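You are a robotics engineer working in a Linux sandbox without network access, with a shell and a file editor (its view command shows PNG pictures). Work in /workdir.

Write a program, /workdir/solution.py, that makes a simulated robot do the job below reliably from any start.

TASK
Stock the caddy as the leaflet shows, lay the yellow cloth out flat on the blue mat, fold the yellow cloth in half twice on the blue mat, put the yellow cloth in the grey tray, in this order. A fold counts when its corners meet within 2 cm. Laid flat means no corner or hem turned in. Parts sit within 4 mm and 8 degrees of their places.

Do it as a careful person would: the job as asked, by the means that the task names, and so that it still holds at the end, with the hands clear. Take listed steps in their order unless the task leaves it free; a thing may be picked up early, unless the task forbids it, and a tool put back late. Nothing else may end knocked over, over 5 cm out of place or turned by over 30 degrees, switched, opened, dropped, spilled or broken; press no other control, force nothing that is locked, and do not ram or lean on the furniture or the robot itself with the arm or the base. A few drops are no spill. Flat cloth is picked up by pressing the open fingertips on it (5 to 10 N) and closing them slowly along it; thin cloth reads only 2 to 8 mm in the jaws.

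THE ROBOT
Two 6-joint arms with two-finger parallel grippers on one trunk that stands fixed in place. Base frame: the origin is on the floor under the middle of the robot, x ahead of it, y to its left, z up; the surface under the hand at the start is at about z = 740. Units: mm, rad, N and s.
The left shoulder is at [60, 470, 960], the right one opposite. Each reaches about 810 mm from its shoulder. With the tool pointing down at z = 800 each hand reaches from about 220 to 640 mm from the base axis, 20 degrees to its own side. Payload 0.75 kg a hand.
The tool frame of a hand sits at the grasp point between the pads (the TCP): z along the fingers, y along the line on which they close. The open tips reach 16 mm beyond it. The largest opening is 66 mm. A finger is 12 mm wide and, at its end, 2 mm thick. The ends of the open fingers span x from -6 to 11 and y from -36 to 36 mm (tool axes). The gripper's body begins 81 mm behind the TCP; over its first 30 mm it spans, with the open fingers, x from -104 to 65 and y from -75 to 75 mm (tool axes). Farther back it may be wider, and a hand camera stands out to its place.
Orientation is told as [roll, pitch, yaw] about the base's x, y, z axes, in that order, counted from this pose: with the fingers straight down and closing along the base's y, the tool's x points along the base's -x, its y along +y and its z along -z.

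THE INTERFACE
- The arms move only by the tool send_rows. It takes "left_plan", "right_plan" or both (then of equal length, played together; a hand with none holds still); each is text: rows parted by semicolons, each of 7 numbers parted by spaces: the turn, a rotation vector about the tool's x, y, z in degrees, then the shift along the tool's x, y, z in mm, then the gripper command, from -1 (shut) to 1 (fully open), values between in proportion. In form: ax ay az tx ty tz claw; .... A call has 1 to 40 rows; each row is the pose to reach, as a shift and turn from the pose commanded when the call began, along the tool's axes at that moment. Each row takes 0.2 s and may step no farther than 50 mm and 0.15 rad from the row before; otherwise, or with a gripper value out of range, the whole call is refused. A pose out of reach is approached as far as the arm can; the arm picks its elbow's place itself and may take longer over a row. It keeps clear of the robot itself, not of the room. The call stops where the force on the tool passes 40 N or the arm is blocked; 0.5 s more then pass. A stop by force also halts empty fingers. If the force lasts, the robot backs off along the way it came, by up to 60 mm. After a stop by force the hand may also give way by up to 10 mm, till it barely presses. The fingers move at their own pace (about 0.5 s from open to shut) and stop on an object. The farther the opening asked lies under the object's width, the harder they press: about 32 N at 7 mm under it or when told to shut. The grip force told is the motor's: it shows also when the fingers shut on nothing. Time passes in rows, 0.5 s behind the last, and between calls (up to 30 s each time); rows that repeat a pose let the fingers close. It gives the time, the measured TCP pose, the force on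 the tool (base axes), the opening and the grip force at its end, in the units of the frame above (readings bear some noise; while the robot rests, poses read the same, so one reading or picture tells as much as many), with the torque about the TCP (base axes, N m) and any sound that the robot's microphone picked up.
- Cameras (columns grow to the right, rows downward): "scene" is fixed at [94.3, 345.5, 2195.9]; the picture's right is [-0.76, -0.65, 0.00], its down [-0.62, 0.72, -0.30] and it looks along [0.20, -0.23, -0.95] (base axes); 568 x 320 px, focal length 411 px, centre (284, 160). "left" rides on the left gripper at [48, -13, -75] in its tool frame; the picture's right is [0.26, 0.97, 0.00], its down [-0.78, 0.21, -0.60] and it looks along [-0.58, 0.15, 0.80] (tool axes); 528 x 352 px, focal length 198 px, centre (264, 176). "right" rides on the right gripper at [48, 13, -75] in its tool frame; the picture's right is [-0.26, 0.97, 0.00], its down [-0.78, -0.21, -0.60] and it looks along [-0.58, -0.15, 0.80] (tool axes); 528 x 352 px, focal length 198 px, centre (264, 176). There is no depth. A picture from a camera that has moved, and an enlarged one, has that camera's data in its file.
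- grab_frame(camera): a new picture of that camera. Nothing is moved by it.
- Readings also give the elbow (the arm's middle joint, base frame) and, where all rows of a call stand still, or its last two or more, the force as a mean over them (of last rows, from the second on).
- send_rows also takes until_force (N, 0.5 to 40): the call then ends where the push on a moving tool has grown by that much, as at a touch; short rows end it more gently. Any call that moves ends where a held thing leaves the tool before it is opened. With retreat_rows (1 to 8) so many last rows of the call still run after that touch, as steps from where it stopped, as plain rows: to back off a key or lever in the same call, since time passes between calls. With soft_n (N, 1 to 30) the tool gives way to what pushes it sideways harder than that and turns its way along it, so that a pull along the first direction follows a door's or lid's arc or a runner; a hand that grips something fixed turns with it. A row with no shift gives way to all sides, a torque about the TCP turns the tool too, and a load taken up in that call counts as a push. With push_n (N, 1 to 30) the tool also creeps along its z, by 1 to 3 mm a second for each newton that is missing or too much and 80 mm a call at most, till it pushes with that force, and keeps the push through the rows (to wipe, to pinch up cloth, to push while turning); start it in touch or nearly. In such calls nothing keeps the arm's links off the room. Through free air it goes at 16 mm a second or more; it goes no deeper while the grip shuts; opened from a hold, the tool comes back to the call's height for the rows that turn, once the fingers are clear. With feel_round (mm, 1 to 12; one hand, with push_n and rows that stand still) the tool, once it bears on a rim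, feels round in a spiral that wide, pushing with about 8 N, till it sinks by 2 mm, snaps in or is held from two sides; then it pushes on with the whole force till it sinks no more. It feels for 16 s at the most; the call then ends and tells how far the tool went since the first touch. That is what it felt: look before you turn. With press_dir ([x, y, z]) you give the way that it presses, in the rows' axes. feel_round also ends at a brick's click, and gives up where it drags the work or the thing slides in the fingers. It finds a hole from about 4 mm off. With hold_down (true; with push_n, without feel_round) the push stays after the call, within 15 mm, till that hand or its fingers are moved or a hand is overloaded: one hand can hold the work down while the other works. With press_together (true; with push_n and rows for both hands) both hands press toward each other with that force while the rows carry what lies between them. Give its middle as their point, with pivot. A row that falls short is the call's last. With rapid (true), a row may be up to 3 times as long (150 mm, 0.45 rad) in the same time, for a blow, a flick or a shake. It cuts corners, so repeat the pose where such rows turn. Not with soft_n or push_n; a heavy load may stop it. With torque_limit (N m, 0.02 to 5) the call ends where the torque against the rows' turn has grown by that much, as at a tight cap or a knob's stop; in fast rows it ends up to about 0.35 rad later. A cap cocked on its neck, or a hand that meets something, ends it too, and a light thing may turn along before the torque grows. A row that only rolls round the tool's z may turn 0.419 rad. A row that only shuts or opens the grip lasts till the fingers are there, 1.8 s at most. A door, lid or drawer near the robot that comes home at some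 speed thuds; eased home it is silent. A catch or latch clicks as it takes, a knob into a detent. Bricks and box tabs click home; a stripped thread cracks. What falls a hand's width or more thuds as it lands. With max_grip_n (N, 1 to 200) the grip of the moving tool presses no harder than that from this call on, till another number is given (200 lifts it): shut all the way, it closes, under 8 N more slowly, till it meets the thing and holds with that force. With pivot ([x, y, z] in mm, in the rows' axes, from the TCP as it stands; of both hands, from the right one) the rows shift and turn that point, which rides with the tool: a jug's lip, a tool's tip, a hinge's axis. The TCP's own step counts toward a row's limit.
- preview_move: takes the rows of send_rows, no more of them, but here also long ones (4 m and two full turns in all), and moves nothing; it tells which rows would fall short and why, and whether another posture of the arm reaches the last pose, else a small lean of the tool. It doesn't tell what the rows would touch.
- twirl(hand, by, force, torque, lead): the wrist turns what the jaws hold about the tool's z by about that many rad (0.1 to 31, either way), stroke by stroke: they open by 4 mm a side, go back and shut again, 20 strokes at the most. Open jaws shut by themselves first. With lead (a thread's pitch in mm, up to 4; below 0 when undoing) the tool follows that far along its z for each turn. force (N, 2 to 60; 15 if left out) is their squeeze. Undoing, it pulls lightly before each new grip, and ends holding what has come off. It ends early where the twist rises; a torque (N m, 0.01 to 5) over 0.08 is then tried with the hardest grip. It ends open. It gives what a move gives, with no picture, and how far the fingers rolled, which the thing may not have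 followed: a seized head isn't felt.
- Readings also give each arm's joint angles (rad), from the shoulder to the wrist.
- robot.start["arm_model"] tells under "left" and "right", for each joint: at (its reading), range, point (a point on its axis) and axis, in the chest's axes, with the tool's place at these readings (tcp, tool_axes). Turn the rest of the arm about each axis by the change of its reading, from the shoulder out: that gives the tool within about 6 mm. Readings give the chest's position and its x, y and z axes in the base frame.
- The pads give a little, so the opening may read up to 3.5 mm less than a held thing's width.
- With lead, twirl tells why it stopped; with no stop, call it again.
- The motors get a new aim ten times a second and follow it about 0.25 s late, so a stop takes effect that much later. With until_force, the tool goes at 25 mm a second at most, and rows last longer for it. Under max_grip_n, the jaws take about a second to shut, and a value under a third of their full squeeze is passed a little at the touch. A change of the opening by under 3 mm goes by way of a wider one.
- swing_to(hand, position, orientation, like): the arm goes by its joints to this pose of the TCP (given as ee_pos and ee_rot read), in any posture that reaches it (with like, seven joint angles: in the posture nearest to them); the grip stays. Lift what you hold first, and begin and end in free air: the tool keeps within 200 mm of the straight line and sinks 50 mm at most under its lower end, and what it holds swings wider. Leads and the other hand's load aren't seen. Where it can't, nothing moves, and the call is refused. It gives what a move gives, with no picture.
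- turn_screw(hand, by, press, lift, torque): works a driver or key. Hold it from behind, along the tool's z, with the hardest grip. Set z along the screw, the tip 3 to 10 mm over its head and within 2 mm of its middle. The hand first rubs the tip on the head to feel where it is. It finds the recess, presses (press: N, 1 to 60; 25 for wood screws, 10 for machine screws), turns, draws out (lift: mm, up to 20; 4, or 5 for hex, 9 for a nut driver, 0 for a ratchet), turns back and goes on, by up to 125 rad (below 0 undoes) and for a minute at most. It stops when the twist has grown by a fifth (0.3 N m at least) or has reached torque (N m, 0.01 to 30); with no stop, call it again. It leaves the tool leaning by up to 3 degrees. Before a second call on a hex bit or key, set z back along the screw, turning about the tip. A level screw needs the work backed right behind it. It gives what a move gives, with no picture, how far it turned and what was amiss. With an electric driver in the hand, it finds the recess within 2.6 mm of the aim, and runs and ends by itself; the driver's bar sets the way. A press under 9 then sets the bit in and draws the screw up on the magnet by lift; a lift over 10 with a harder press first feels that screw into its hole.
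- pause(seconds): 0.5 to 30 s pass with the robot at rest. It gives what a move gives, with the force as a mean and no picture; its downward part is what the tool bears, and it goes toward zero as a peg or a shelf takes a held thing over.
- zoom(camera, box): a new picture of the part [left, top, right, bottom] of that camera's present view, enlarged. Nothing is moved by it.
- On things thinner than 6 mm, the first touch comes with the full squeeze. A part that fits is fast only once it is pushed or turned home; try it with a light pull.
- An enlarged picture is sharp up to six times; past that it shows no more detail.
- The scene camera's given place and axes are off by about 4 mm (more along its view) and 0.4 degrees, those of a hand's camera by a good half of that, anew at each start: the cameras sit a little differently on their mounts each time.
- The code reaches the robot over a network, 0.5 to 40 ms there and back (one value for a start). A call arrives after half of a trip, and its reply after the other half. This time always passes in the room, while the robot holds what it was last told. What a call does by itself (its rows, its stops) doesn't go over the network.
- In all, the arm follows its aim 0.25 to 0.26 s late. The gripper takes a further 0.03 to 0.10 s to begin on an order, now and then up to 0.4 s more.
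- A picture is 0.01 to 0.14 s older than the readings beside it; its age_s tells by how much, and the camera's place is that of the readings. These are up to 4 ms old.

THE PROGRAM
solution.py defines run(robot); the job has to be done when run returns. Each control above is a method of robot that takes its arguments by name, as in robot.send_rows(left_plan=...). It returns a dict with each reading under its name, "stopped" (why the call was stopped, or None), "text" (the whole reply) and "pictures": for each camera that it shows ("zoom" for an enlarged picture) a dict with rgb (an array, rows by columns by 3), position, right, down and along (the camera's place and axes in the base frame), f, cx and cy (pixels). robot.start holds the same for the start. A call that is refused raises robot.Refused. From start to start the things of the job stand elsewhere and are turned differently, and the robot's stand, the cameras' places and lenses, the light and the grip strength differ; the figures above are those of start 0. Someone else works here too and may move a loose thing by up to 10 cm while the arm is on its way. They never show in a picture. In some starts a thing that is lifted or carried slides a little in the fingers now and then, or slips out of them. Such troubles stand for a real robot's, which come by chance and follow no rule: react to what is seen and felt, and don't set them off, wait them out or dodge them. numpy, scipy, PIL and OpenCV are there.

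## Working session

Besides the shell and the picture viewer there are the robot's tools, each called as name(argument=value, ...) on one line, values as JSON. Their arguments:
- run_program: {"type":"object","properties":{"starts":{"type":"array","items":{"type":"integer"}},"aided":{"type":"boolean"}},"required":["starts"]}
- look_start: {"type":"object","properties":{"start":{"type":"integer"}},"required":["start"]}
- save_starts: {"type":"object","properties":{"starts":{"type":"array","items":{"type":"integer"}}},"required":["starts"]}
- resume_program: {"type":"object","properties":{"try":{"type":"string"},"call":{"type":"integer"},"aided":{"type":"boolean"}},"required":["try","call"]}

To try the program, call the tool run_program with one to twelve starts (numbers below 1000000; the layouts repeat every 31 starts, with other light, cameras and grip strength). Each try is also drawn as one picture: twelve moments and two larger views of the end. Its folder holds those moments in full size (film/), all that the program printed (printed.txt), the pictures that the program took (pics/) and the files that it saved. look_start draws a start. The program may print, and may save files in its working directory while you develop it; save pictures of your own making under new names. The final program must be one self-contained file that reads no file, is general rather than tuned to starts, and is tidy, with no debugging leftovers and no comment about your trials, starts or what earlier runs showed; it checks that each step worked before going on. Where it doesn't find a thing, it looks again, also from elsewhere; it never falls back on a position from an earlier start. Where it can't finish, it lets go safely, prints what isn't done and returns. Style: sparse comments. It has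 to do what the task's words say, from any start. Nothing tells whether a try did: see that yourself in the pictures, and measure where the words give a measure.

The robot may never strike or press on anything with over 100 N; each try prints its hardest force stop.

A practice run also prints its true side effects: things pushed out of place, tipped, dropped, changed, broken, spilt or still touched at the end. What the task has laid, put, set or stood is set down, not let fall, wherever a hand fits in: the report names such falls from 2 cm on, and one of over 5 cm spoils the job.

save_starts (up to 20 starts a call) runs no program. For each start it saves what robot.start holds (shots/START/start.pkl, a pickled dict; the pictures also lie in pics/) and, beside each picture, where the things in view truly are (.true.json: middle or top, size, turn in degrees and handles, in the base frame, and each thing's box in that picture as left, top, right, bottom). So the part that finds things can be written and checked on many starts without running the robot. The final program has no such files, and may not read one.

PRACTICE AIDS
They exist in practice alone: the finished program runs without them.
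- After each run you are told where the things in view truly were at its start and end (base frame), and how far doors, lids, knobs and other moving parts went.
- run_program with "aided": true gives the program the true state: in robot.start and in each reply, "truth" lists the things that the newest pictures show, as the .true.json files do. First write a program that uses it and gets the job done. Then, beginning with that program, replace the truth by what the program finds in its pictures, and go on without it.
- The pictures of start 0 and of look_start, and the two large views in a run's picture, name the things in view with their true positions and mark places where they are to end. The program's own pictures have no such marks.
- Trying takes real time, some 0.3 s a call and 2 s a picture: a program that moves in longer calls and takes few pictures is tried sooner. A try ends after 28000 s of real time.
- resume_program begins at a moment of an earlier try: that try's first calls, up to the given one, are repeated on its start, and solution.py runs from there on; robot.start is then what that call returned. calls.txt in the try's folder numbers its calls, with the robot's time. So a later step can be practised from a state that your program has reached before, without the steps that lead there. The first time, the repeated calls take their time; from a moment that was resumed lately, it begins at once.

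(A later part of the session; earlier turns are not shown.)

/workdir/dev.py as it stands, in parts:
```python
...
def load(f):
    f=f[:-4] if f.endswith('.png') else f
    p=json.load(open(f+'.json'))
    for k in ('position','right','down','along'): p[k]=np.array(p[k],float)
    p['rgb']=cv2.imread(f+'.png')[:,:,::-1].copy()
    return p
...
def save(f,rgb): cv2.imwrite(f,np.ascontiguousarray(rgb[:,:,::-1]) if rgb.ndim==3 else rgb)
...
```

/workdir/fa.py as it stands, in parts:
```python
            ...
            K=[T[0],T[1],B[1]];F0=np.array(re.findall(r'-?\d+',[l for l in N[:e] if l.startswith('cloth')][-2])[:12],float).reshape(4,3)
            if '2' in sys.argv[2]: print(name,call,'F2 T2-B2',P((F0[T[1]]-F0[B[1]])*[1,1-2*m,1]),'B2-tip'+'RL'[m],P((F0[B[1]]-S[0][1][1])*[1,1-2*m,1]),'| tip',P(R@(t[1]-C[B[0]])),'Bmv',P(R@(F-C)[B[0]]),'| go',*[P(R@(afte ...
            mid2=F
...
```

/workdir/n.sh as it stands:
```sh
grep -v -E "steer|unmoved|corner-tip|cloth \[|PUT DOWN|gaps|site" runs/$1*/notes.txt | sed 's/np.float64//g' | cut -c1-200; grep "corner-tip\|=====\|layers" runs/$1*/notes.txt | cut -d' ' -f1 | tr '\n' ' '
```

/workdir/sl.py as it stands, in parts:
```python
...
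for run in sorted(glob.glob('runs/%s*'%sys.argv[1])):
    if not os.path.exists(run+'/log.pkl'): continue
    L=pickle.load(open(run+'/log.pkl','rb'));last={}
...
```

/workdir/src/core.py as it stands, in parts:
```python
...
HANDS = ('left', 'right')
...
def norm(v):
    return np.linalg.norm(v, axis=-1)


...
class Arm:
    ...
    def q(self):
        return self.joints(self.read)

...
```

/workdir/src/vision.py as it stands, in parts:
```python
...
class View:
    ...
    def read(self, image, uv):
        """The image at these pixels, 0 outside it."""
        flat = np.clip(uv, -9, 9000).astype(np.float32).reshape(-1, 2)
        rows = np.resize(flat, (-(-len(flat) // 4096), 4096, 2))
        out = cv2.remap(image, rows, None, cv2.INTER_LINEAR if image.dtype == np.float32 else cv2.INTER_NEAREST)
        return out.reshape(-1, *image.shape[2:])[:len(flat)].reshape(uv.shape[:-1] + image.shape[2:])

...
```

```bash
cd /workdir && cat rg.py | head -50; cat cc3.py; cat sq.py
```

```text
import sys,glob,re,numpy as np
n=np.linalg.norm
import pickle;FL=pickle.load(open('flat.pkl','rb'));rows=[];names=[]
for r in sorted(sum([glob.glob('runs/%s_*'%a) for a in sys.argv[1:]],[])):
    raw=open(r+'/notes.txt').read().split('\n');N=[re.sub(r'^\[\d+\] ','',l) for l in raw]
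    for e,l in enumerate(N):
        if not l.startswith('===== fold1'): continue
        b=max(i for i in range(e) if N[i].startswith('====='))
        S=[(l.split(' tips')[0],np.array(eval(l.split('tips')[1].split('C')[0]),float),np.array(eval(l.split(' C ')[1]),float)) for l in N[b:e] if ' tips ' in l]
        if [s[0] for s in S]!=['up']+['mid']*4+['let go','dabbed']: continue
        cl=lambda e:np.array(re.findall(r'-?\d+',[l for l in N[:e] if l.startswith('cloth')][-1])[:12],float).reshape(4,3)
        F,F0=cl(e),cl(b);fl=np.array(re.findall(r'-?[\d.]+',[l for l in N[:b] if l.startswith('flaw')][-1]),float)
        gaps=eval([l for l in N[b:e] if l.startswith('gaps')][0][5:]);pl=[l for l in N[b:e] if l.startswith('plan')][-1];pl=eval(pl[pl.index('[('):])
        t,C=S[4][1:];a=(t[0]-t[1])[:2];a/=n(a);R=np.array([[a[1],-a[0],0],[a[0],a[1],0],[0,0,1]])
        T=[n(S[0][2]-p,axis=1).argmin() for p in S[0][1]];B=sorted(set(range(4))-set(T),key=lambda k:-C[k,1])
        Q=FL[r,int(raw[b][1:raw[b].index(']')])];dd=[np.clip(n(q[1]-q[3])-n(q[0]-q[2]),-40,40) for q in Q]
        for j in (0,1):
            if (R@(t[j]-C[B[j]]))[0]<-60: continue
            rows.append(dict(y=(R@(F[T[j]]-t[j]))[0],err=(R@(F[T[j]]-F[B[j]]))[0],zT=F[T[j],2]-742,side=fl[1+2*j],rec=fl[6+j],recB=fl[5+3*j],gap=gaps[j],bite=pl[j][1][0]+19-F0[T[j],0],z0=F0[T[j],2]-742,
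              tside=n(F0[T[j]]-F0[B[j]]),upx=(S[0][2][T[j]]-S[0][1][j])[0],upz=(S[0][2][T[j]]-S[0][1][j])[2],hx=(S[2][2][T[j]]-S[2][1][j])[0],hz=(S[2][2][T[j]]-S[2][1][j])[2],hd=n(S[2][2][T[j]]-S[2][1][j]),
              drawn=(R@(S[1][2][B[j]]-S[1][1][j]))[0]+S[1][1][j][2]-742,tip=(R@(t[j]-C[B[j]]))[0],tip3=(R@(S[3][1][j]-S[3][2][B[j]]))[0]+S[3][1][j][2]-742,tip2=(R@(S[2][1][j]-S[2][2][B[j]]))[0]+S[2][1][j][2]-742,tz=t[j][2]-742,Bmv=(R@(F-C)[B[j]])[0],zB=C[B[j],2]-742,odd=T[j]%2,dfit=dd[0]*(1-2*j),dquad=dd[1]*(1-2*j),diag=n((F0[T[j]]-F0[B[1-j]])[:2])-n((F0[T[1-j]]-F0[B[j]])[:2]),m23=(R@(S[3][2]-S[2][2])[B[j]])[0]*0+(R@(S[2][2]-S[1][2])[B[j]])[0],m34=(R@(S[3][2]-S[2][2])[B[j]])[0],m45=(R@(S[4][2]-S[3][2])[B[j]])[0],z2=S[2][1][j][2]-742,lat=(R@(t.mean(0)-C[B].mean(0)))[1]*(2*j-1),lat2=(R@(S[2][1].mean(0)-S[2][2][B].mean(0)))[1]*(2*j-1),lat1=(R@(S[1][1].mean(0)-S[1][2][B].mean(0)))[1]*(2*j-1),lat0=(R@(F0[T].mean(0)-S[0][1].mean(0)))[1]*(2*j-1),latF=(R@(F[T].mean(0)-F[B].mean(0)))[1]*(2*j-1),g=int(r[5:8])*2+j));names.append(r[-3:]+':'+raw[e][1:4]+'LR'[j])
K=list(rows[0]);X=np.array([[r[k] for k in K] for r in rows]);Z=X.copy()
for g in set(X[:,-1]): Z[X[:,-1]==g]-=Z[X[:,-1]==g].mean(0)
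print(len(X))
for i,k in list(enumerate(K[:-1]))[22:]: print('%6s %6.1f sd %4.1f  r_y %5.2f r_err %5.2f'%(k,X[:,i].mean(),Z[:,i].std(),np.corrcoef(Z[:,0],Z[:,i])[0,1],np.corrcoef(Z[:,1],Z[:,i])[0,1]))
def fit(t,*f):
    A=Z[:,[K.index(k) for k in f]];c=np.linalg.lstsq(A,Z[:,K.index(t)],rcond=None)[0];print(t,dict(zip(f,c.round(2))),'res %.1f'%(Z[:,K.index(t)]-A@c).std())
fit('err','diag');fit('err','odd','lat2','lat0');fit('err','odd','latF');fit('err','diag','tip2','lat2');fit('err','odd','tip2','lat2','lat0','bite','zT')
e=Z[:,1].reshape(-1,2);print('common',e.mean(1).std(),'half diff',np.diff(e).std()/2)

fit('diag','dfit');fit('diag','dquad');fit('err','dfit');fit('err','dquad');fit('err','dfit','dquad');fit('err','dquad','latF');fit('latF','dquad');fit('m23','dquad')
print(X[::2][:,[K.index(k) for k in('odd','dfit','dquad')]].round().astype(int).T)
# cc3.py run:call,call.. : the worst corner at those calls
from dry import *
import sys
ims=[]
for a in sys.argv[1:]:
    run,cs=a.split(':');run=run.replace('_','_start');L=runlog('runs/'+run)
    for c in map(int,cs.split(',')):
            c0=c
            while L[c-1].get('args',{}).get('camera')!='scene': c-=1
            b,w=dry(run,c);v=w.look('scene');S=Shape([v],w.mat.xy,290);k=max(range(4),key=S.recess);mid=S.quad[k]+unit(S.middle-S.quad[k])*12
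            st=np.arange(-42,42,1/2.2);X,Y=np.meshgrid(mid[0]-st,mid[1]-st,indexing='ij')
            im=v.read(v.rgb,v.project(np.dstack([X,Y,0*X+MAT_TOP+2])));y=im[...,0]-im[...,2]>60;m=np.median(im[y],0);im[y]=m+(im[y]-m)*2.5
            im=np.clip(im,0,255).astype(np.uint8).copy()
            t=[t for t in L[c-1]['reply']['truth'] if t['name']=='yellow cloth'][0];m=[t for t in b.robot.start['truth'] if t['name']=='blue mat'][0]
            C=np.array(t['own_corners'])+at(w.mat.xy-m['top'][:2],0);j=norm(C[:,:2]-mid).argmin();p=(mid-C[j,:2]+42)*2.2
            cv2.circle(im,(int(p[1]),int(p[0])),3,(255,0,0),1)
            cv2.putText(im,'%d c%d z%d r%d %s'%(c0,j,C[j,2]-742,S.recess(k),t['lies_open']),(2,12),0,.42,(255,255,255),1);ims.append(im)
save('v/a.png',tile(ims,6))
# sq.py size cols run:from:to ... : top views labelled with the op that led to them
from dev import *
import sys,re
S=int(sys.argv[1]);ims=[];M=int(os.environ.get('M',70))
for a in sys.argv[3:]:
    r,lo,hi=a.split(':');d=glob.glob('runs/'+r.replace('_','_start'))[0];op=''
    N=[(int(l[1:l.index(']')]),l.split('] ',1)[1]) for l in open(d+'/notes.txt') if re.match(r'\[\d+\] ',l)];prev=0
    T=sorted(glob.glob(d+'/**/top_*.png',recursive=True),key=lambda f:int(f.split('_')[-1][:-4]));T={int(f.split('_')[-1][:-4]):f for f in T}
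    for c,f in T.items():
        op=' '.join(t.split()[1] if t[0]=='D' else 'x' for k,t in N if (t.startswith('DO') and (prev<k<=c if 'stroke' in t else prev<=k<c)) or (t.startswith('MISSED') and prev<=k<c));prev=c
        if int(lo)<=c<=int(hi):
            p=cv2.resize(cv2.imread(f)[M:-M,M:-M,::-1],(S,S),interpolation=cv2.INTER_AREA);cv2.putText(p,'%s:%d %s'%(r[4:],c,op),(3,12),0,.42,(255,255,255),1);ims.append(p)
save('v/a.png',tile(ims,int(sys.argv[2])))
```

```bash
cd /workdir && cat > ff.py <<'E'
# ff.py size NNN_K:call... : the top view before and at that call, cropped to the cloth
from dev import *
import sys
S=int(sys.argv[1]);ims=[[],[]]
for a in sys.argv[2:]:
    r,c=a.split(':');d='runs/'+r.replace('_','_start');T=sorted(glob.glob(d+'/top_*.png'),key=lambda f:int(f.split('_')[-1][:-4]))
    k=[i for i,f in enumerate(T) if int(f.split('_')[-1][:-4])<=int(c)][-1]
    for row,f in zip(ims,T[k-1:k+1]):
        p=cv2.imread(f)[...,::-1].astype(float);y=(p[...,0]-p[...,2]>60)&(p[...,1]-p[...,2]>50);n,l,st,ce=cv2.connectedComponentsWithStats(np.uint8(y));j=1+st[1:,4].argmax()
        m=np.median(p[y],0);p[y]=m+(p[y]-m)*2.2;q=cv2.getRectSubPix(np.uint8(np.clip(p,0,255)),(330,330 if row is ims[0] else 200),tuple(ce[j]));q=cv2.resize(q,None,fx=S/330,fy=S/330,interpolation=cv2.INTER_AREA);cv2.putText(q,r[4:]+f[-8:-4],(3,12),0,.42,(255,255,255),1);row.append(q)
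save('v/a.png',np.vstack([np.hstack(r) for r in ims]))
E
python3 fa.py 111 1 | sed 's/  */ /g; s/, /,/g' | cut -c1-140| grep "^202\|^204\|^205"; python3 ff.py 260 112_217:403 112_227:336 112_228:330 111_202:275 111_204:355 111_205:278
```

```text
202 283 F1 0 | tip -31,-22 Bmv 0,0 -4,-2 T-B -5,13 > -5,16 z 3/ 5 | tip -28,39 Bmv 1,-1 -3,-1 T-B 15,20 > 20,22 z 1/14
202 384 F1 0 | tip -28,-14 Bmv 0,0 -3,0 T-B -26,-4 > -20,-3 z 4/18 | tip -32,27 Bmv 0,0 -1,0 T-B 5,8 > 13,11 z 3/ 1
204 361 F1 0 | tip -29,-18 Bmv 4,1 10,-4 T-B -30,-12 > -9,11 z12/ 3 | tip -20,23 Bmv 0,1 -1,-5 T-B 17,10 > 26,10 z16/ 8
204 514 F1 0 | tip -29,-15 Bmv 0,0 1,6 T-B -10,-8 > 1,-1 z 6/ 6 | tip -18,19 Bmv 0,1 4,-11 T-B 10,12 > 19,4 z 8/ 5
205 287 F1 0 | tip -39,-19 Bmv 10,1 4,-9 T-B -22,6 > -2,7 z 1/12 | tip -24,36 Bmv -3,0 -2,-5 T-B -44,14 > 24,19 z 2/12
205 352 F1 0 | tip -38,-19 Bmv 6,0 1,-5 T-B -35,-10 > 0,3 z 1/ 8 | tip -28,29 Bmv -1,0 -1,0 T-B -21,17 > 17,12 z 1/ 1
205 446 F1 0 | tip -27,-24 Bmv 0,0 4,-2 T-B -3,-6 > -3,-3 z 1/15 | tip -27,35 Bmv 0,1 0,-1 T-B 1,18 > 11,15 z 1/14
```

View /workdir/v/a.png

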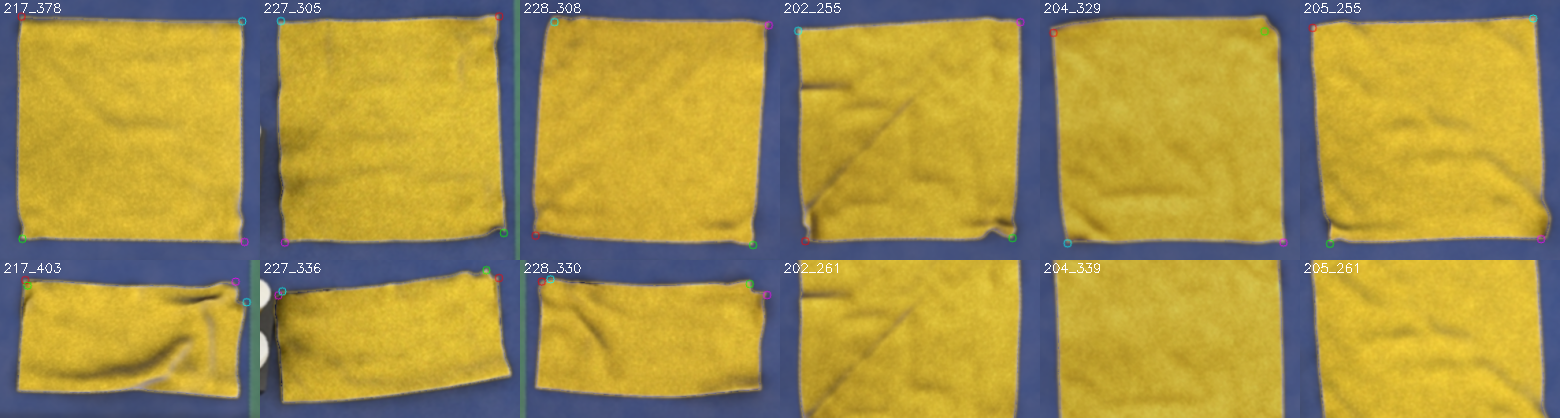

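```bash
cd /workdir && cat > f1s.py <<'E'
# per-stage geometry of fold 1, in the frame of the far hem
import sys,glob,re,numpy as np
n=np.linalg.norm;out=[]
for r in sorted(sum([glob.glob('runs/%s_*'%a) for a in sys.argv[1:]],[])):
    raw=open(r+'/notes.txt').read().split('\n');N=[re.sub(r'^\[\d+\] ','',l) for l in raw]
    for e,l in enumerate(N):
        if not l.startswith('===== fold1'): continue
        b=max(i for i in range(e) if N[i].startswith('====='))
        S=[(l.split(' tips')[0],np.array(eval(l.split('tips')[1].split('C')[0]),float),np.array(eval(l.split(' C ')[1]),float)) for l in N[b:e] if ' tips ' in l]
        if [s[0] for s in S]!=['up']+['mid']*4+['let go','dabbed']: continue
        cl=lambda e:np.array(re.findall(r'-?\d+',[l for l in N[:e] if l.startswith('cloth')][-1])[:12],float).reshape(4,3)
        F,F0=cl(e),cl(b);T=[n(S[0][2]-p,axis=1).argmin() for p in S[0][1]];B=sorted(set(range(4))-set(T),key=lambda k:-F0[k,1])
        def fr(C): a=(C[B[0]]-C[B[1]])[:2];a/=n(a);return np.array([[a[1],-a[0],0],[a[0],a[1],0],[0,0,1]])
        ang=lambda P:np.degrees(np.arctan2(-(P[0]-P[1])[0],(P[0]-P[1])[1]))
        E=(F[T]-F[B])@fr(F).T;u=(E[1,0]-E[0,0])/2;pl=[l for l in N[b:e] if l.startswith('plan')][-1];pl=eval(pl[pl.index('[('):])
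        s='%s u%3d m%3d lat%3d | flat lat%3d L%d,%d bite %d,%d wing %d,%d lean %d,%d|'%(r[-3:],u,E[:,0].mean(),E[:,1].mean(),((F0[T]-F0[B])@fr(F0).T)[:,1].mean(),*n((F0[T]-F0[B])[:,:2],axis=1),*[pl[j][1][0]+19-F0[T[j],0] for j in (0,1)],*[abs(S[0][1][j][1]-F0[T[j],1]) for j in (0,1)],pl[0][3],pl[1][3])
        for k in (1,2,3,4):
            t,C=S[k][1:];D=(t-C[B])@fr(C).T;s+=' %d,%d/%d'%(D[0,0]+t[0,2]-742,D[1,0]+t[1,2]-742,D[:,1].mean())
        s+=' | ang '+','.join('%d'%round(ang(C[B])) for C in [F0]+[q[2] for q in S[1:5]]+[F])
        out.append((u,s))
for u,s in sorted(out): print(' '.join(s.split()))
E
python3 f1s.py 111 112
```

```text
201 u -6 m 9 lat 0 | flat lat 26 L262,278 bite 35,35 wing 20,20 lean 6,2| -37,-51/15 9,1/9 2,-1/8 -3,-4/10 | ang 2,6,6,6,6,5
220 u -4 m -6 lat -2 | flat lat -1 L280,281 bite 30,29 wing 24,25 lean 2,6| -48,-52/0 0,-1/-3 -4,-5/-4 -8,-6/-3 | ang 0,0,0,0,0,0
221 u -3 m -5 lat 4 | flat lat 5 L279,276 bite 31,29 wing 26,24 lean 2,6| -41,-45/4 -2,-2/6 -8,-7/4 -7,-7/5 | ang 0,0,0,0,0,-1
200 u 0 m -6 lat 5 | flat lat 0 L283,283 bite 33,28 wing 21,25 lean 2,6| -62,-58/3 -5,0/3 -8,-2/2 -9,-6/3 | ang 4,3,3,3,3,-1
198 u 0 m 2 lat 5 | flat lat 4 L265,262 bite 31,33 wing 25,24 lean 6,2| -49,-37/4 12,14/3 6,7/2 2,1/6 | ang 0,-2,-2,-2,-2,-3
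198 u 0 m 2 lat 7 | flat lat 20 L262,285 bite 32,30 wing 24,22 lean 2,2| -49,-62/11 6,-2/11 4,-6/9 -1,-9/7 | ang 4,6,4,4,3,-1
196 u 0 m 0 lat -1 | flat lat-10 L275,278 bite 31,32 wing 24,27 lean 2,2| -49,-48/-8 3,8/0 0,0/0 -11,-4/-1 | ang 0,0,0,0,0,0
195 u 1 m -1 lat 7 | flat lat 8 L276,277 bite 33,31 wing 23,23 lean 6,6| -56,-59/6 -5,-4/7 -6,-2/6 -11,-2/6 | ang 2,3,3,3,2,1
194 u 2 m 4 lat 11 | flat lat 8 L281,280 bite 28,30 wing 24,22 lean 6,2| -57,-57/2 -9,-1/6 -10,-3/7 -17,0/7 | ang -3,-2,-2,-2,-4,-7
226 u 2 m -7 lat -3 | flat lat -6 L276,281 bite 33,29 wing 27,28 lean 6,6| -47,-52/-8 0,0/-7 -6,-3/-6 -6,-7/-6 | ang 1,1,1,1,1,2
222 u 3 m -1 lat 0 | flat lat -4 L282,271 bite 31,25 wing 29,20 lean 2,6| -51,-46/0 1,0/1 -8,-1/-1 -9,-4/0 | ang -1,0,0,0,0,1
205 u 6 m 3 lat 6 | flat lat -1 L275,278 bite 38,32 wing 21,23 lean 6,6| -35,-47/-1 7,2/5 1,0/7 1,-1/5 | ang 4,5,4,4,4,3
227 u 7 m 3 lat 10 | flat lat 0 L281,275 bite 32,30 wing 23,22 lean 2,6| -48,-60/0 -3,1/3 -8,-6/6 -12,-9/5 | ang 1,3,3,3,3,4
205 u 8 m 8 lat 7 | flat lat -2 L279,278 bite 36,34 wing 21,21 lean 2,6| -46,-61/-2 -4,0/0 -4,-3/5 -11,-4/3 | ang 0,5,3,3,1,1
228 u 8 m 4 lat 16 | flat lat 17 L272,279 bite 32,33 wing 21,20 lean 6,6| -50,-50/13 -2,-3/14 -4,-6/14 -6,-5/13 | ang -1,0,-1,-1,-1,-4
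201 u 8 m -8 lat 5 | flat lat-11 L272,273 bite 29,31 wing 29,25 lean 2,6| -47,-45/-13 -5,11/-7 -11,1/-1 -14,3/-2 | ang 3,3,1,0,-2,-2
204 u 8 m 9 lat 1 | flat lat-17 L273,270 bite 35,36 wing 21,22 lean 6,11| -57,-45/-8 1,11/2 -3,4/2 -4,8/0 | ang 1,-2,-3,-3,-3,-2
196 u 9 m -4 lat 0 | flat lat -5 L279,274 bite 28,26 wing 23,25 lean 2,6| -63,-57/-6 -4,2/0 -8,-3/3 -15,-4/1 | ang -1,-3,-4,-4,-4,-4
203 u 10 m 0 lat 4 | flat lat -1 L276,278 bite 29,28 wing 22,25 lean 6,6| -53,-54/-3 -3,5/5 -5,0/6 -6,-3/5 | ang 0,0,-2,-2,-2,-2
199 u 10 m 0 lat 3 | flat lat-14 L273,272 bite 29,31 wing 24,18 lean 6,6| -60,-48/-10 -2,4/-2 -2,1/0 -6,-2/0 | ang -2,-5,-6,-6,-6,-7
197 u 11 m -6 lat 6 | flat lat -5 L264,271 bite 24,31 wing 21,24 lean 2,6| -39,-42/-1 0,7/2 0,0/6 -4,0/5 | ang 0,0,-3,-3,-4,-5
220 u 11 m-24 lat 6 | flat lat 0 L276,273 bite 25,33 wing 21,20 lean 2,6| -71,-62/-3 -11,4/-2 -23,0/0 -26,-5/3 | ang -2,-2,-4,-7,-10,-12
202 u 12 m 7 lat 18 | flat lat 8 L267,273 bite 29,38 wing 26,20 lean 6,11| -57,-42/4 -3,2/8 -6,-2/6 -6,-3/7 | ang 2,-1,0,0,0,1
205 u 12 m 9 lat 13 | flat lat -1 L271,280 bite 33,30 wing 28,17 lean 6,6| -34,-50/-11 -1,17/-5 -7,1/5 -11,0/7 | ang 3,4,-2,-5,-7,-8
217 u 15 m 8 lat 6 | flat lat -8 L282,280 bite 30,30 wing 24,32 lean 6,6| -47,-18/1 -3,-1/-1 -6,-6/-2 -9,-9/-1 | ang -1,-7,-7,-7,-6,-6
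202 u 16 m -3 lat 4 | flat lat -5 L262,280 bite 16,28 wing 5,24 lean 6,6| -65,-72/2 3,0/6 -2,-4/6 -1,-6/6 | ang 0,1,0,0,0,1
204 u 16 m 7 lat 11 | flat lat -9 L269,273 bite 33,30 wing 23,23 lean 6,6| -46,-48/-11 6,24/-4 4,9/3 -3,3/1 | ang 1,1,-4,-4,-5,-7
197 u 21 m 3 lat 3 | flat lat -8 L258,271 bite 23,30 wing 24,27 lean 6,6| -42,-49/-9 3,14/-2 -1,2/6 -6,2/3 | ang 5,5,1,0,-2,-4
219 u 40 m-43 lat -7 | flat lat -9 L284,276 bite 33,29 wing 27,26 lean 6,6| -45,-48/-9 0,-3/-7 -6,-7/-6 -10,-9/-7 | ang -1,0,-1,-1,-1,-2
```

```bash
cd /workdir && M=50 python3 sq.py 130 12 112_223:200:900 112_225:200:900 111_195:372:900 111_200:338:600
```

```text
(no output)
```

View /workdir/v/a.png

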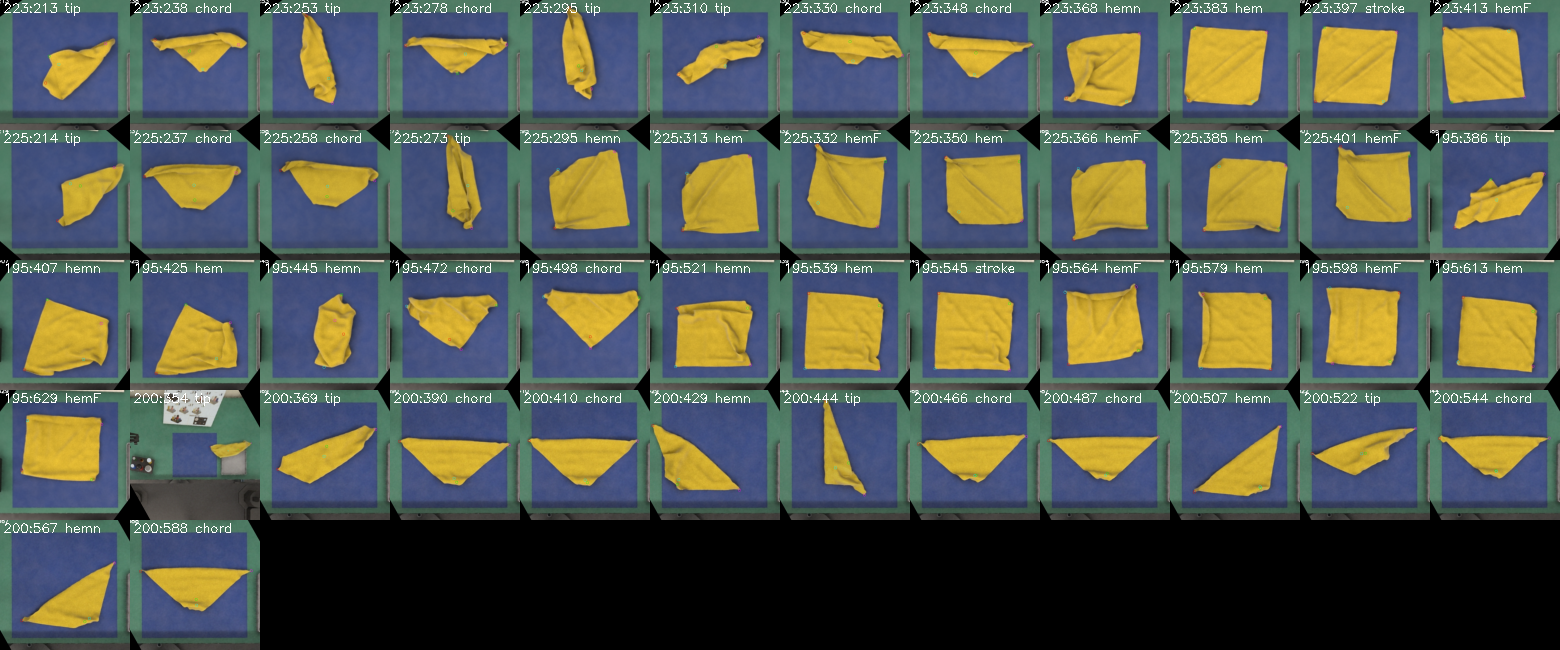

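```bash
cd /workdir && f(){ grep "nipped\|DO \|flaw\|moves" runs/$1/notes.txt | awk -F'[][]' -v a=$2 -v b=$3 '$2>=a && $2<=b' | sed 's/nipped \(\[[^]]*\]\).*/nip\1/; s/ over.*//; s/\] \[[0-9., e-]*\]$/]/; s/  */ /g; s/\. / /g' | tr -d "'" | tr '\n' ' '; echo; echo; }; f 112_start225 198 402; f 111_start200 337 430;  f 112_start223 230 350; python3 cc3.py 112_225:295,313,332,350,366,385,401 111_195:539,579,613 112_223:383,413
```

```text
[199] flaw 193.49 [139 147 105 188.] [199] moves [(0.04, tip, 0), (0.04, tip, 0), (0.03, tip, 0)] [205] nip[2.2] [206] DO tip [214] flaw 168.08 [151 277 50 239.] [214] moves [(0.08, chord, 316), (0.06, chord, 240), (0.05, tip, 0)] [221] nip[1.9, 2.8] [222] DO chord [237] flaw 135.31 [ 13 296 111 345.] [237] moves [(0.09, chord, 353), (0.06, chord, 255), (0.06, chord, 247)] [244] nip[2.5, 4.0] [245] DO chord [258] flaw 138.00 [ 33 316 69 340.] [258] moves [(0.04, tip, 0), (0.03, tip, 0), (0.03, tip, 0)] [264] nip[3.7] [265] DO tip [273] flaw 163.11 [287 101 343 17.] [273] moves [(0.1, hem, 284), (0.09, chord, 350), (0.09, chord, 349)] [281] nip[7.4, 1.6] [282] DO hemn [295] flaw 51.30 [191 272 269 261.] [295] moves [(0.42, hem, 272), (0.27, hem, 268), (0.06, hem, 263)] [303] nip[1.9, 1.6] [304] DO hem [313] flaw 32.61 [207 277 270 244.] [313] moves [(0.6, hem, 278), (0.35, hem, 269), (0.04, hem, 244)] [320] nip[3.1, 1.9] [321] DO hemF [332] flaw 37.55 [258 232 251 261.] [332] moves [(0.2, hem, 260), (0.11, hem, 252), (0.05, hem, 259)] [340] nip[2.2, 7.1] [341] DO hem [350] flaw 29.28 [232 248 239 272.] [350] moves [(0.78, hem, 271), (0.27, hem, 239), (0.06, hem, 232)] [357] nip[2.5, 9.0] [358] DO hemF [366] flaw 30.68 [255 274 239 251.] [366] moves [(0.44, hem, 255), (0.29, hem, 274), (0.17, hem, 249)] [375] nip[1.9, 2.2] [376] DO hem [385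] flaw 18.86 [269 276 239 243.] [385] moves [(0.76, hem, 278), (0.22, hem, 236), (0.1, hem, 224)] [392] nip[9.0, 2.2] [393] DO hemF [401] flaw 32.31 [259 235 244 261.] [401] moves [(0.09, hem, 243), (0.09, hem, 260), (0.05, hem, 235)] 

[337] flaw 199.58 [126 142 139 139.] [337] moves [(0.04, tip, 0), (0.03, tip, 0), (0.03, tip, 0)] [343] nip[4.7] [344] DO tip [354] flaw 153.00 [100 312 15 345.] [354] moves [(0.09, chord, 349), (0.07, chord, 299), (0.07, chord, 291)] [360] nip[2.2] [361] DO tip [369] flaw 140.34 [113 325 5 356.] [369] moves [(0.1, chord, 384), (0.09, chord, 358), (0.09, chord, 354)] [377] nip[2.2, 1.8] [378] DO chord [390] flaw 138.00 [ 25 387 7 399.] [390] moves [(0.1, chord, 401), (0.07, chord, 281), (0.07, chord, 275)] [398] nip[1.8, 1.4] [399] DO chord [410] flaw 138.00 [ 37 338 59 394.] [410] moves [(0.06, hem, 235), (0.05, hem, 282), (0.04, tip, 0)] [417] nip[2.5, 2.5] [418] DO hemn [429] flaw 138.00 [ 12 362 43 386.] [429] moves [(0.05, tip, 0), (0.1, chord, 393), (0.07, chord, 274)] 

[238] flaw 182.07 [ 26 333 14 345.] [238] moves [(0.04, tip, 0), (0.03, tip, 0), (0.03, tip, 0)] [244] nip[3.0] [245] DO tip [253] flaw 173.42 [316 61 325 29.] [253] moves [(0.09, chord, 345), (0.08, chord, 309), (0.07, chord, 278)] [261] nip[2.1, 1.2] [262] DO chord [278] flaw 172.50 [ 22 366 17 359.] [278] moves [(0.04, tip, 0), (0.03, tip, 0), (0.03, tip, 0)] [285] nip[2.1] [286] DO tip [295] flaw 168.12 [309 58 330 30.] [295] moves [(0.09, chord, 346), (0.07, chord, 296), (0.07, chord, 282)] [301] nip[1.8] [302] DO tip [310] flaw 193.34 [ 50 294 52 335.] [310] moves [(0.09, chord, 341), (0.08, chord, 321), (0.08, chord, 301)] [317] nip[2.3, 1.6] [318] DO chord [330] flaw 167.91 [ 55 358 55 351.] [330] moves [(0.1, chord, 384), (0.09, chord, 358), (0.08, chord, 329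)] [337] nip[2.1, 1.6] [338] DO chord [348] flaw 160.38 [ 49 366 7 385.] [348] moves [(0.07, hem, 245), (0.06, hem, 262), (0.05, hem, 237)] 
```

View /workdir/v/a.png

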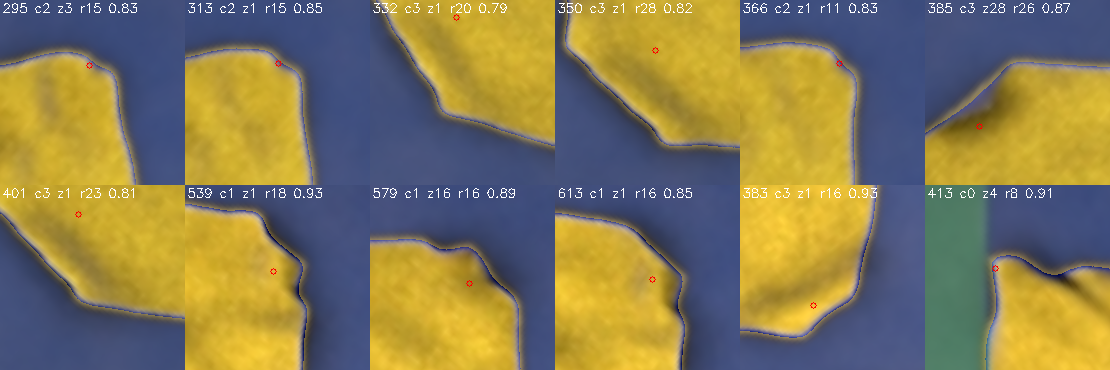

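```bash
cd /workdir && cat > f1d.py <<'E'
import sys,glob,re,numpy as np
n=np.linalg.norm;R=[];names=[]
for r in sorted(sum([glob.glob('runs/%s_*'%a) for a in sys.argv[1:]],[])):
    raw=open(r+'/notes.txt').read().split('\n');N=[re.sub(r'^\[\d+\] ','',l) for l in raw]
    for e,l in enumerate(N):
        if not l.startswith('===== fold1'): continue
        b=max(i for i in range(e) if N[i].startswith('====='))
        S=[(l.split(' tips')[0],np.array(eval(l.split('tips')[1].split('C')[0]),float),np.array(eval(l.split(' C ')[1]),float)) for l in N[b:e] if ' tips ' in l]
        if [s[0] for s in S]!=['up']+['mid']*4+['let go','dabbed']: continue
        cl=lambda e:np.array(re.findall(r'-?\d+',[l for l in N[:e] if l.startswith('cloth')][-1])[:12],float).reshape(4,3)
        F,F0=cl(e),cl(b);T=[n(S[0][2]-p,axis=1).argmin() for p in S[0][1]];B=sorted(set(range(4))-set(T),key=lambda k:-F0[k,1])
        def fr(C): a=(C[B[0]]-C[B[1]])[:2];a/=n(a);return np.array([[a[1],-a[0],0],[a[0],a[1],0],[0,0,1]])
        E=(F[T]-F[B])@fr(F).T;D=[(t-C[B])@fr(C).T+np.outer(t[:,2]-742,[1,0,0]) for _,t,C in S[1:5]]
        if E[:,0].min()<-50: continue
        nip=[l for l in N[b:e] if l.startswith('nipped')][-1];nip=eval('['+nip[7:].replace('] [','],[')+']')
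        R.append([int(r[5:8]),*E[:,0],*D[0][:,0],*(F0[B]-S[1][2][B])[:,0],*D[3][:,0],D[3][:,1].mean()-D[0][:,1].mean(),*n(S[2][2][T]-S[2][1],axis=1),*np.array(nip[1])[:,0],*nip[0]]);names.append(r[-3:])
R=np.array(R);Z=R.copy()
for g in set(R[:,0]): Z[R[:,0]==g]-=Z[R[:,0]==g].mean(0)
d=lambda k,A=Z:(A[:,k+1]-A[:,k])/2;m=lambda k,A=Z:(A[:,k+1]+A[:,k])/2
def fit(t,y,*f):
    A=np.array(f).T[ok];c=np.linalg.lstsq(A,y[ok],rcond=None)[0];print(t,c.round(2),'sd %.1f > %.1f'%(y[ok].std(),(y[ok]-A@c).std()))
print(len(R),np.percentile(m(5,R),[0,25,50,75,100]))
for ok in (m(5,R)>-99,m(5,R)>15):
    print(ok.sum());fit('u~dlat',d(1),Z[:,9]);fit('u~dlat,drawn',d(1),Z[:,9],d(3));fit('u~dlat,drawn,tip',d(1),Z[:,9],d(3),d(7));fit('u~..hd',d(1),Z[:,9],d(3),d(7),d(10),d(12),d(14));fit('m~drawn',m(1),m(3));fit('m~drawn,tip',m(1),m(3),m(7))
print('raw u, dlat, ddrawn, dtip means',[(int(g),*[round(v[R[:,0]==g].mean(),1) for v in (d(1,R),R[:,9],d(3,R),d(7,R),m(1,R),m(3,R))]) for g in sorted(set(R[:,0]))])
print([(a,r[5:7].round().tolist(),r[10:].round(1).tolist()) for a,r in zip(names,R) if a in('217','227','228')])
E
python3 f1d.py 100 103 104 111 112 | sed 's/np.float64//g'
```

```text
74 [101.5   125.75  131.    134.625 156.   ]
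74
u~dlat [0.63] sd 6.5 > 4.7
u~dlat,drawn [0.63 0.25] sd 6.5 > 4.5
u~dlat,drawn,tip [ 0.69  0.27 -0.24] sd 6.5 > 4.5
u~..hd [ 0.72  0.31 -0.28  0.25 -0.16  1.09] sd 6.5 > 4.2
m~drawn [0.36] sd 6.2 > 5.5
m~drawn,tip [0.3  0.36] sd 6.2 > 5.4
74
u~dlat [0.63] sd 6.5 > 4.7
u~dlat,drawn [0.63 0.25] sd 6.5 > 4.5
u~dlat,drawn,tip [ 0.69  0.27 -0.24] sd 6.5 > 4.5
u~..hd [ 0.72  0.31 -0.28  0.25 -0.16  1.09] sd 6.5 > 4.2
m~drawn [0.36] sd 6.2 > 5.5
m~drawn,tip [0.3  0.36] sd 6.2 > 5.4
raw u, dlat, ddrawn, dtip means [(100, (2.8), (1.7), (-0.7), (-0.2), (-7.9), (-51.4)), (103, (2.5), (1.5), (3.3), (0.8), (-3.5), (-50.9)), (104, (-0.5), (-1.7), (0.7), (0.8), (3.1), (-45.6)), (111, (7.7), (6.3), (-0.7), (2.7), (2.0), (-51.3)), (112, (5.0), (1.2), (1.3), (2.1), (-3.6), (-49.8))]
[('217', [141.0, 171.0], [21.8, 23.2, -1.0, 0.0, 1.6, 2.1]), ('227', [134.0, 124.0], [17.1, 17.6, -2.0, -3.0, 2.1, 7.0]), ('228', [133.0, 131.0], [32.1, 14.9, 2.0, -2.0, 2.5, 2.8])]
```

```bash
cd /workdir && M=50 python3 sq.py 120 13 111_202:288:350 111_204:365:450 111_205:292:330 112_228:334:400 111_201:516:575 112_217:405:520 112_219:395:480 111_196:415:475 111_197:390:480 112_226:375:480;  for r in 111_start202:293 111_start204:369 111_start205:297 112_start228:340 111_start201:522 112_start217:411 112_start219:402 111_start195:371 111_start196:418 111_start197:394 111_start198:480 111_start201:366 111_start202:430 111_start205:388 112_start220:319 112_start226:380 112_start227:370; do echo -n "${r#*start} "; grep nipped runs/${r%:*}/notes.txt | awk -F'[][]' -v a=${r#*:} '$2>=a {printf "[%s]",$4; if(++n==3) exit}'; echo -n '; '; done
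```

```text
202:293 [1.8, 2.0][1.4, 1.7][1.8, 5.6]; 204:369 [6.8, 3.6][4.6, 2.2][3.1, 2.0]; 205:297 [1.9, 3.3][2.2, 3.0][3.0, 3.3]; 228:340 [2.8, 2.2][2.0, 1.7][1.7, 4.2]; 201:522 [1.8, 2.1][1.5, 1.8][1.8, 2.0]; 217:411 [0.0, 8.7][1.8, 2.3][0.0, 1.6]; 219:402 [2.0, 3.9][2.3, 2.0][2.3]; 195:371 [1.9][6.5, 4.2][2.7, 3.0]; 196:418 [2.0][2.0, 1.6][1.6, 2.0]; 197:394 [2.2][7.5, 2.0][2.9, 3.6]; 198:480 [1.9][2.5, 11.0][1.8, 2.2]; 201:366 [3.8][1.1, 2.1][1.7, 4.3]; 202:430 [4.5][6.9, 6.3][1.8]; 205:388 [2.6][1.9, 3.0][1.5, 1.9]; 220:319 [9.0][1.8, 0.0][3.2, 3.0]; 226:380 [1.9][1.9][1.9, 2.2]; 227:370 [2.6][3.4, 2.1][3.9, 6.8]; 
```

View /workdir/v/a.png

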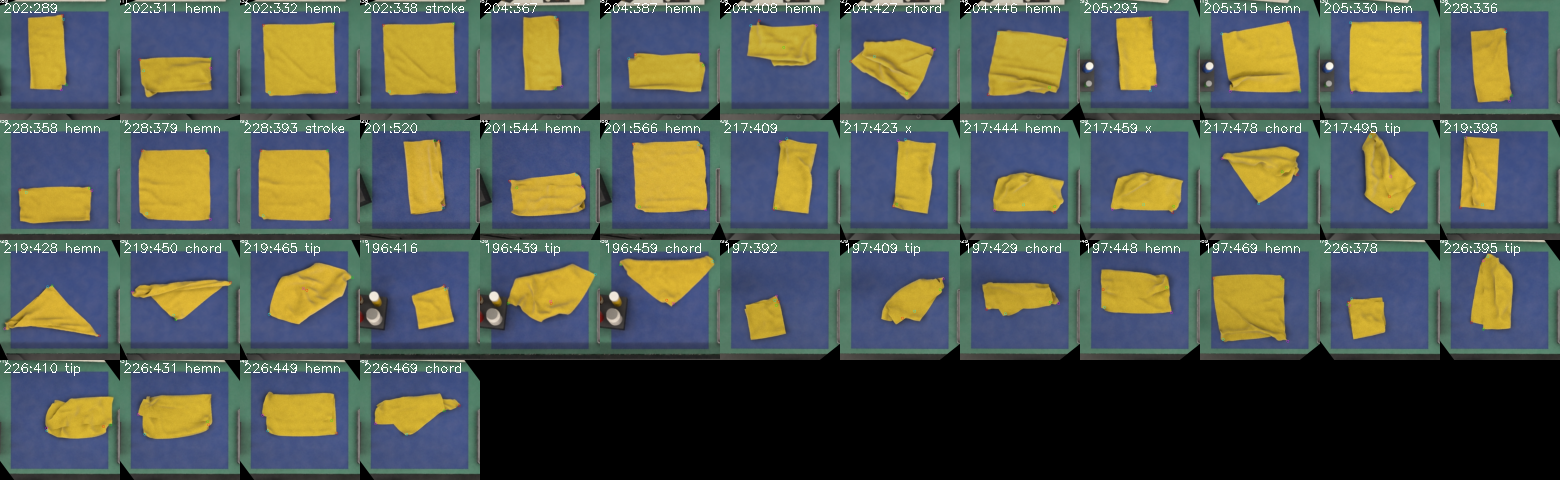

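```bash
cd /workdir && cat > hc.py <<'E'
# hc.py NNN..: for narrow pinches on stacked corners, how many corners came up
from lib import *
import sys
for d in sorted(sum([glob.glob('runs/%s_*'%a) for a in sys.argv[1:]],[])):
    L=pickle.load(open(d+'/log.pkl','rb'));N=[(int(l[1:l.index(']')]),l.split('] ',1)[1]) for l in open(d+'/notes.txt') if re.match(r'\[\d+\] ',l)];out=[]
    def cl(k):
        while 1:
            c=[t for t in L[k-1]['reply'].get('truth',[]) if t['name']=='yellow cloth']
            if c: return np.array(c[0]['own_corners'])
            k-=1
    for i,(k,t) in enumerate(N):
        if t.startswith('DO') and t.split()[1] in('hemn','tip','chord') and k+1<len(L):
            kn,nip=[(a,b) for a,b in N[:i] if b.startswith('nipped')][-1];C0=cl(kn-3);C1=cl(k+1);s=''
            for h in HANDS:
                if h+'_plan' not in L[kn-1]['args']: continue
                p=np.array(L[kn-1]['reply'][h+'_ee_pos']);p1=np.array(L[k]['reply'][h+'_ee_pos']);dd=norm(C0[:,:2]-p[:2]);near=np.flatnonzero(dd<48)
                if len(near)>1: s+='('+' '.join('%d%s'%(dd[j],'^'*int(norm(C1[j]-p1)<75)) for j in near)+')'
                elif t.split()[1]=='hemn' and not len(near): s+='(-)'
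            if s: out.append('%d%s%s'%(k,t.split()[1][0],s))
    if out: print(d[-3:],*out)
E
python3 hc.py 111 112
```

```text
195 223h(-) 378t(14 16 13^ 7) 394h(-) 507h(19 23^)
196 425t(26 29 29 18^) 468h(20 12^)
197 401t(29 19^ 36^ 18) 417c(30^ 25^) 437h(-)(-) 589h(-)(-) 610h(20^ 31^)(29 26^)
198 487t(13 25 15^ 11) 534h(43^ 31)
199 386h(4^ 26)
200 344t(23 26 23^ 20) 418h(14^ 19^) 495h(12^ 15^) 553h(20^ 16^) 595t(31 16^)
201 224c(21 32^) 267h(30^ 42) 373t(21 11^ 13^ 19) 531h(-)(-) 553h(13^ 27)
202 301h(-)(-) 320h(22^ 32)(27^ 29) 437t(34 34^ 29^ 39) 453c(21^ 36^) 472t(28^ 6) 540h(41 11^)
204 377h(-)(-) 396h(46 27^) 580h(-)(-) 613h(38 44^)(32^ 31^)
205 305h(19^ 35)(16 19^) 395t(11 22^ 15 18) 489t(11 19^ 15 20)
217 346h(33^ 3) 432h(32^ 34)(26^ 23^) 503h(-)
219 410h(31 30^) 457t(21^ 12)
220 222c(19 25^ 27) 326t(33^ 22^ 32 31) 357h(35 17^) 435h(6^ 19^)(25^ 26)
221 242h(21^ 45) 368t(21 16 18^ 20)
226 280h(23^ 28) 387t(31 31 25^ 27^) 418h(-)(-) 439h(-)(-) 457c(26^ 40^)
227 377t(4^ 22^ 8^ 9) 393c(5^ 21^ 12) 421h(30 20^)
228 348h(-)(-) 367h(25^ 3)(27^ 32)
```

```bash
cd /workdir && python3 fa.py 111 2t | sed 's/  */ /g; s/, /,/g; s/T1 T2 B2 //; s/F2 T2-B2 //; s/B2-tip//' | cut -c1-140; python3 ff.py 260 112_220:317 112_226:378 112_227:370 112_221:342 112_222:362 111_197:392
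```

```text
194 328 11,-6 R -27,-30 | tip -17,21 Bmv -2,11 | go 10,-11 -3,-2 | 12,0 11,-11 12,-10 z [ 1 1 1 10]
194 345 tray | f2 12,0 11,-11 12,-10 | end 8,2 8,-8 8,-9
195 352 9,2 R -20,-32 | tip -28,25 Bmv -1,16 | go -1,-11 -2,0 | 7,3 -1,-11 0,-8 z [1 2 1 5]
195 369 tray | f2 7,3 -1,-11 0,-8 | end 7,3 2,-12 -2,-11
196 416 0,0 R -28,-30 | tip -27,27 Bmv 1,9 | go 12,13 -4,15 | -1,-1 11,13 -3,10 z [1 2 5 8]
196 570 6,-4 R -27,-29 | tip -22,29 Bmv 0,-11 | go 0,-10 -6,5 | 4,7 1,-9 -6,2 z [ 1 5 7 17]
196 587 tray | f2 4,7 1,-9 -6,2 | end 1,6 2,-8 -13,2
197 392 -4,-11 R -24,-15 | tip -17,28 Bmv 1,25 | go 22,5 -15,16 | 7,15 22,5 -14,13 z [5 1 7 5]
198 461 3,-1 R -35,-24 | tip -30,13 Bmv 4,-4 | go 13,1 0,-1 | 0,-4 18,-5 11,0 z [1 1 8 5]
198 478 tray | f2 0,-4 18,-5 11,0 | end 1,-1 15,-1 4,-1
198 672 10,-5 R -35,-25 | tip -23,17 Bmv 3,2 | go 8,-6 -5,-3 | 6,3 10,-10 9,-8 z [4 3 2 5]
198 689 tray | f2 6,3 10,-10 9,-8 | end 6,3 9,-10 4,-10
199 510 8,-8 R -31,-21 | tip -25,25 Bmv -8,5 | go 4,-1 -11,6 | 0,5 6,-1 -8,4 z [ 4 4 10 6]
199 527 tray | f2 0,5 6,-1 -8,4 | end -1,4 4,2 -11,3
200 335 4,7 R -24,-31 | tip -19,24 Bmv -1,5 | go 10,2 -5,4 | 10,5 10,1 -2,-4 z [2 1 2 5]
201 347 12,-1 R -27,-25 | tip -27,12 Bmv 3,20 | go -9,-11 -16,-6 | 1,-4 -7,-10 -13,-11 z [ 2 11 8 6]
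201 364 tray | f2 1,-4 -7,-10 -13,-11 | end 2,2 -16,-9 -21,-12
202 430 39,-19 R -33,-30 | tip -21,26 Bmv 1,11 | go -23,-20 1,4 | 5,6 -18,-23 0,-1 z [ 1 11 1 10]
203 356 4,-11 R -31,-18 | tip -23,23 Bmv -15,-14 | go 11,8 6,9 | 4,2 14,4 8,7 z [ 7 11 10 11]
203 373 tray | f2 4,2 14,4 8,7 | end 2,2 12,8 -2,7
205 386 12,-17 R -32,-9 | tip -20,29 Bmv -2,-6 | go 24,4 -2,26 | 6,2 25,1 0,23 z [ 1 2 7 12]
205 480 16,-10 R -34,-7 | tip -21,25 Bmv -5,-17 | go 20,2 -2,20 | 6,3 21,1 1,21 z [1 4 1 5]
```

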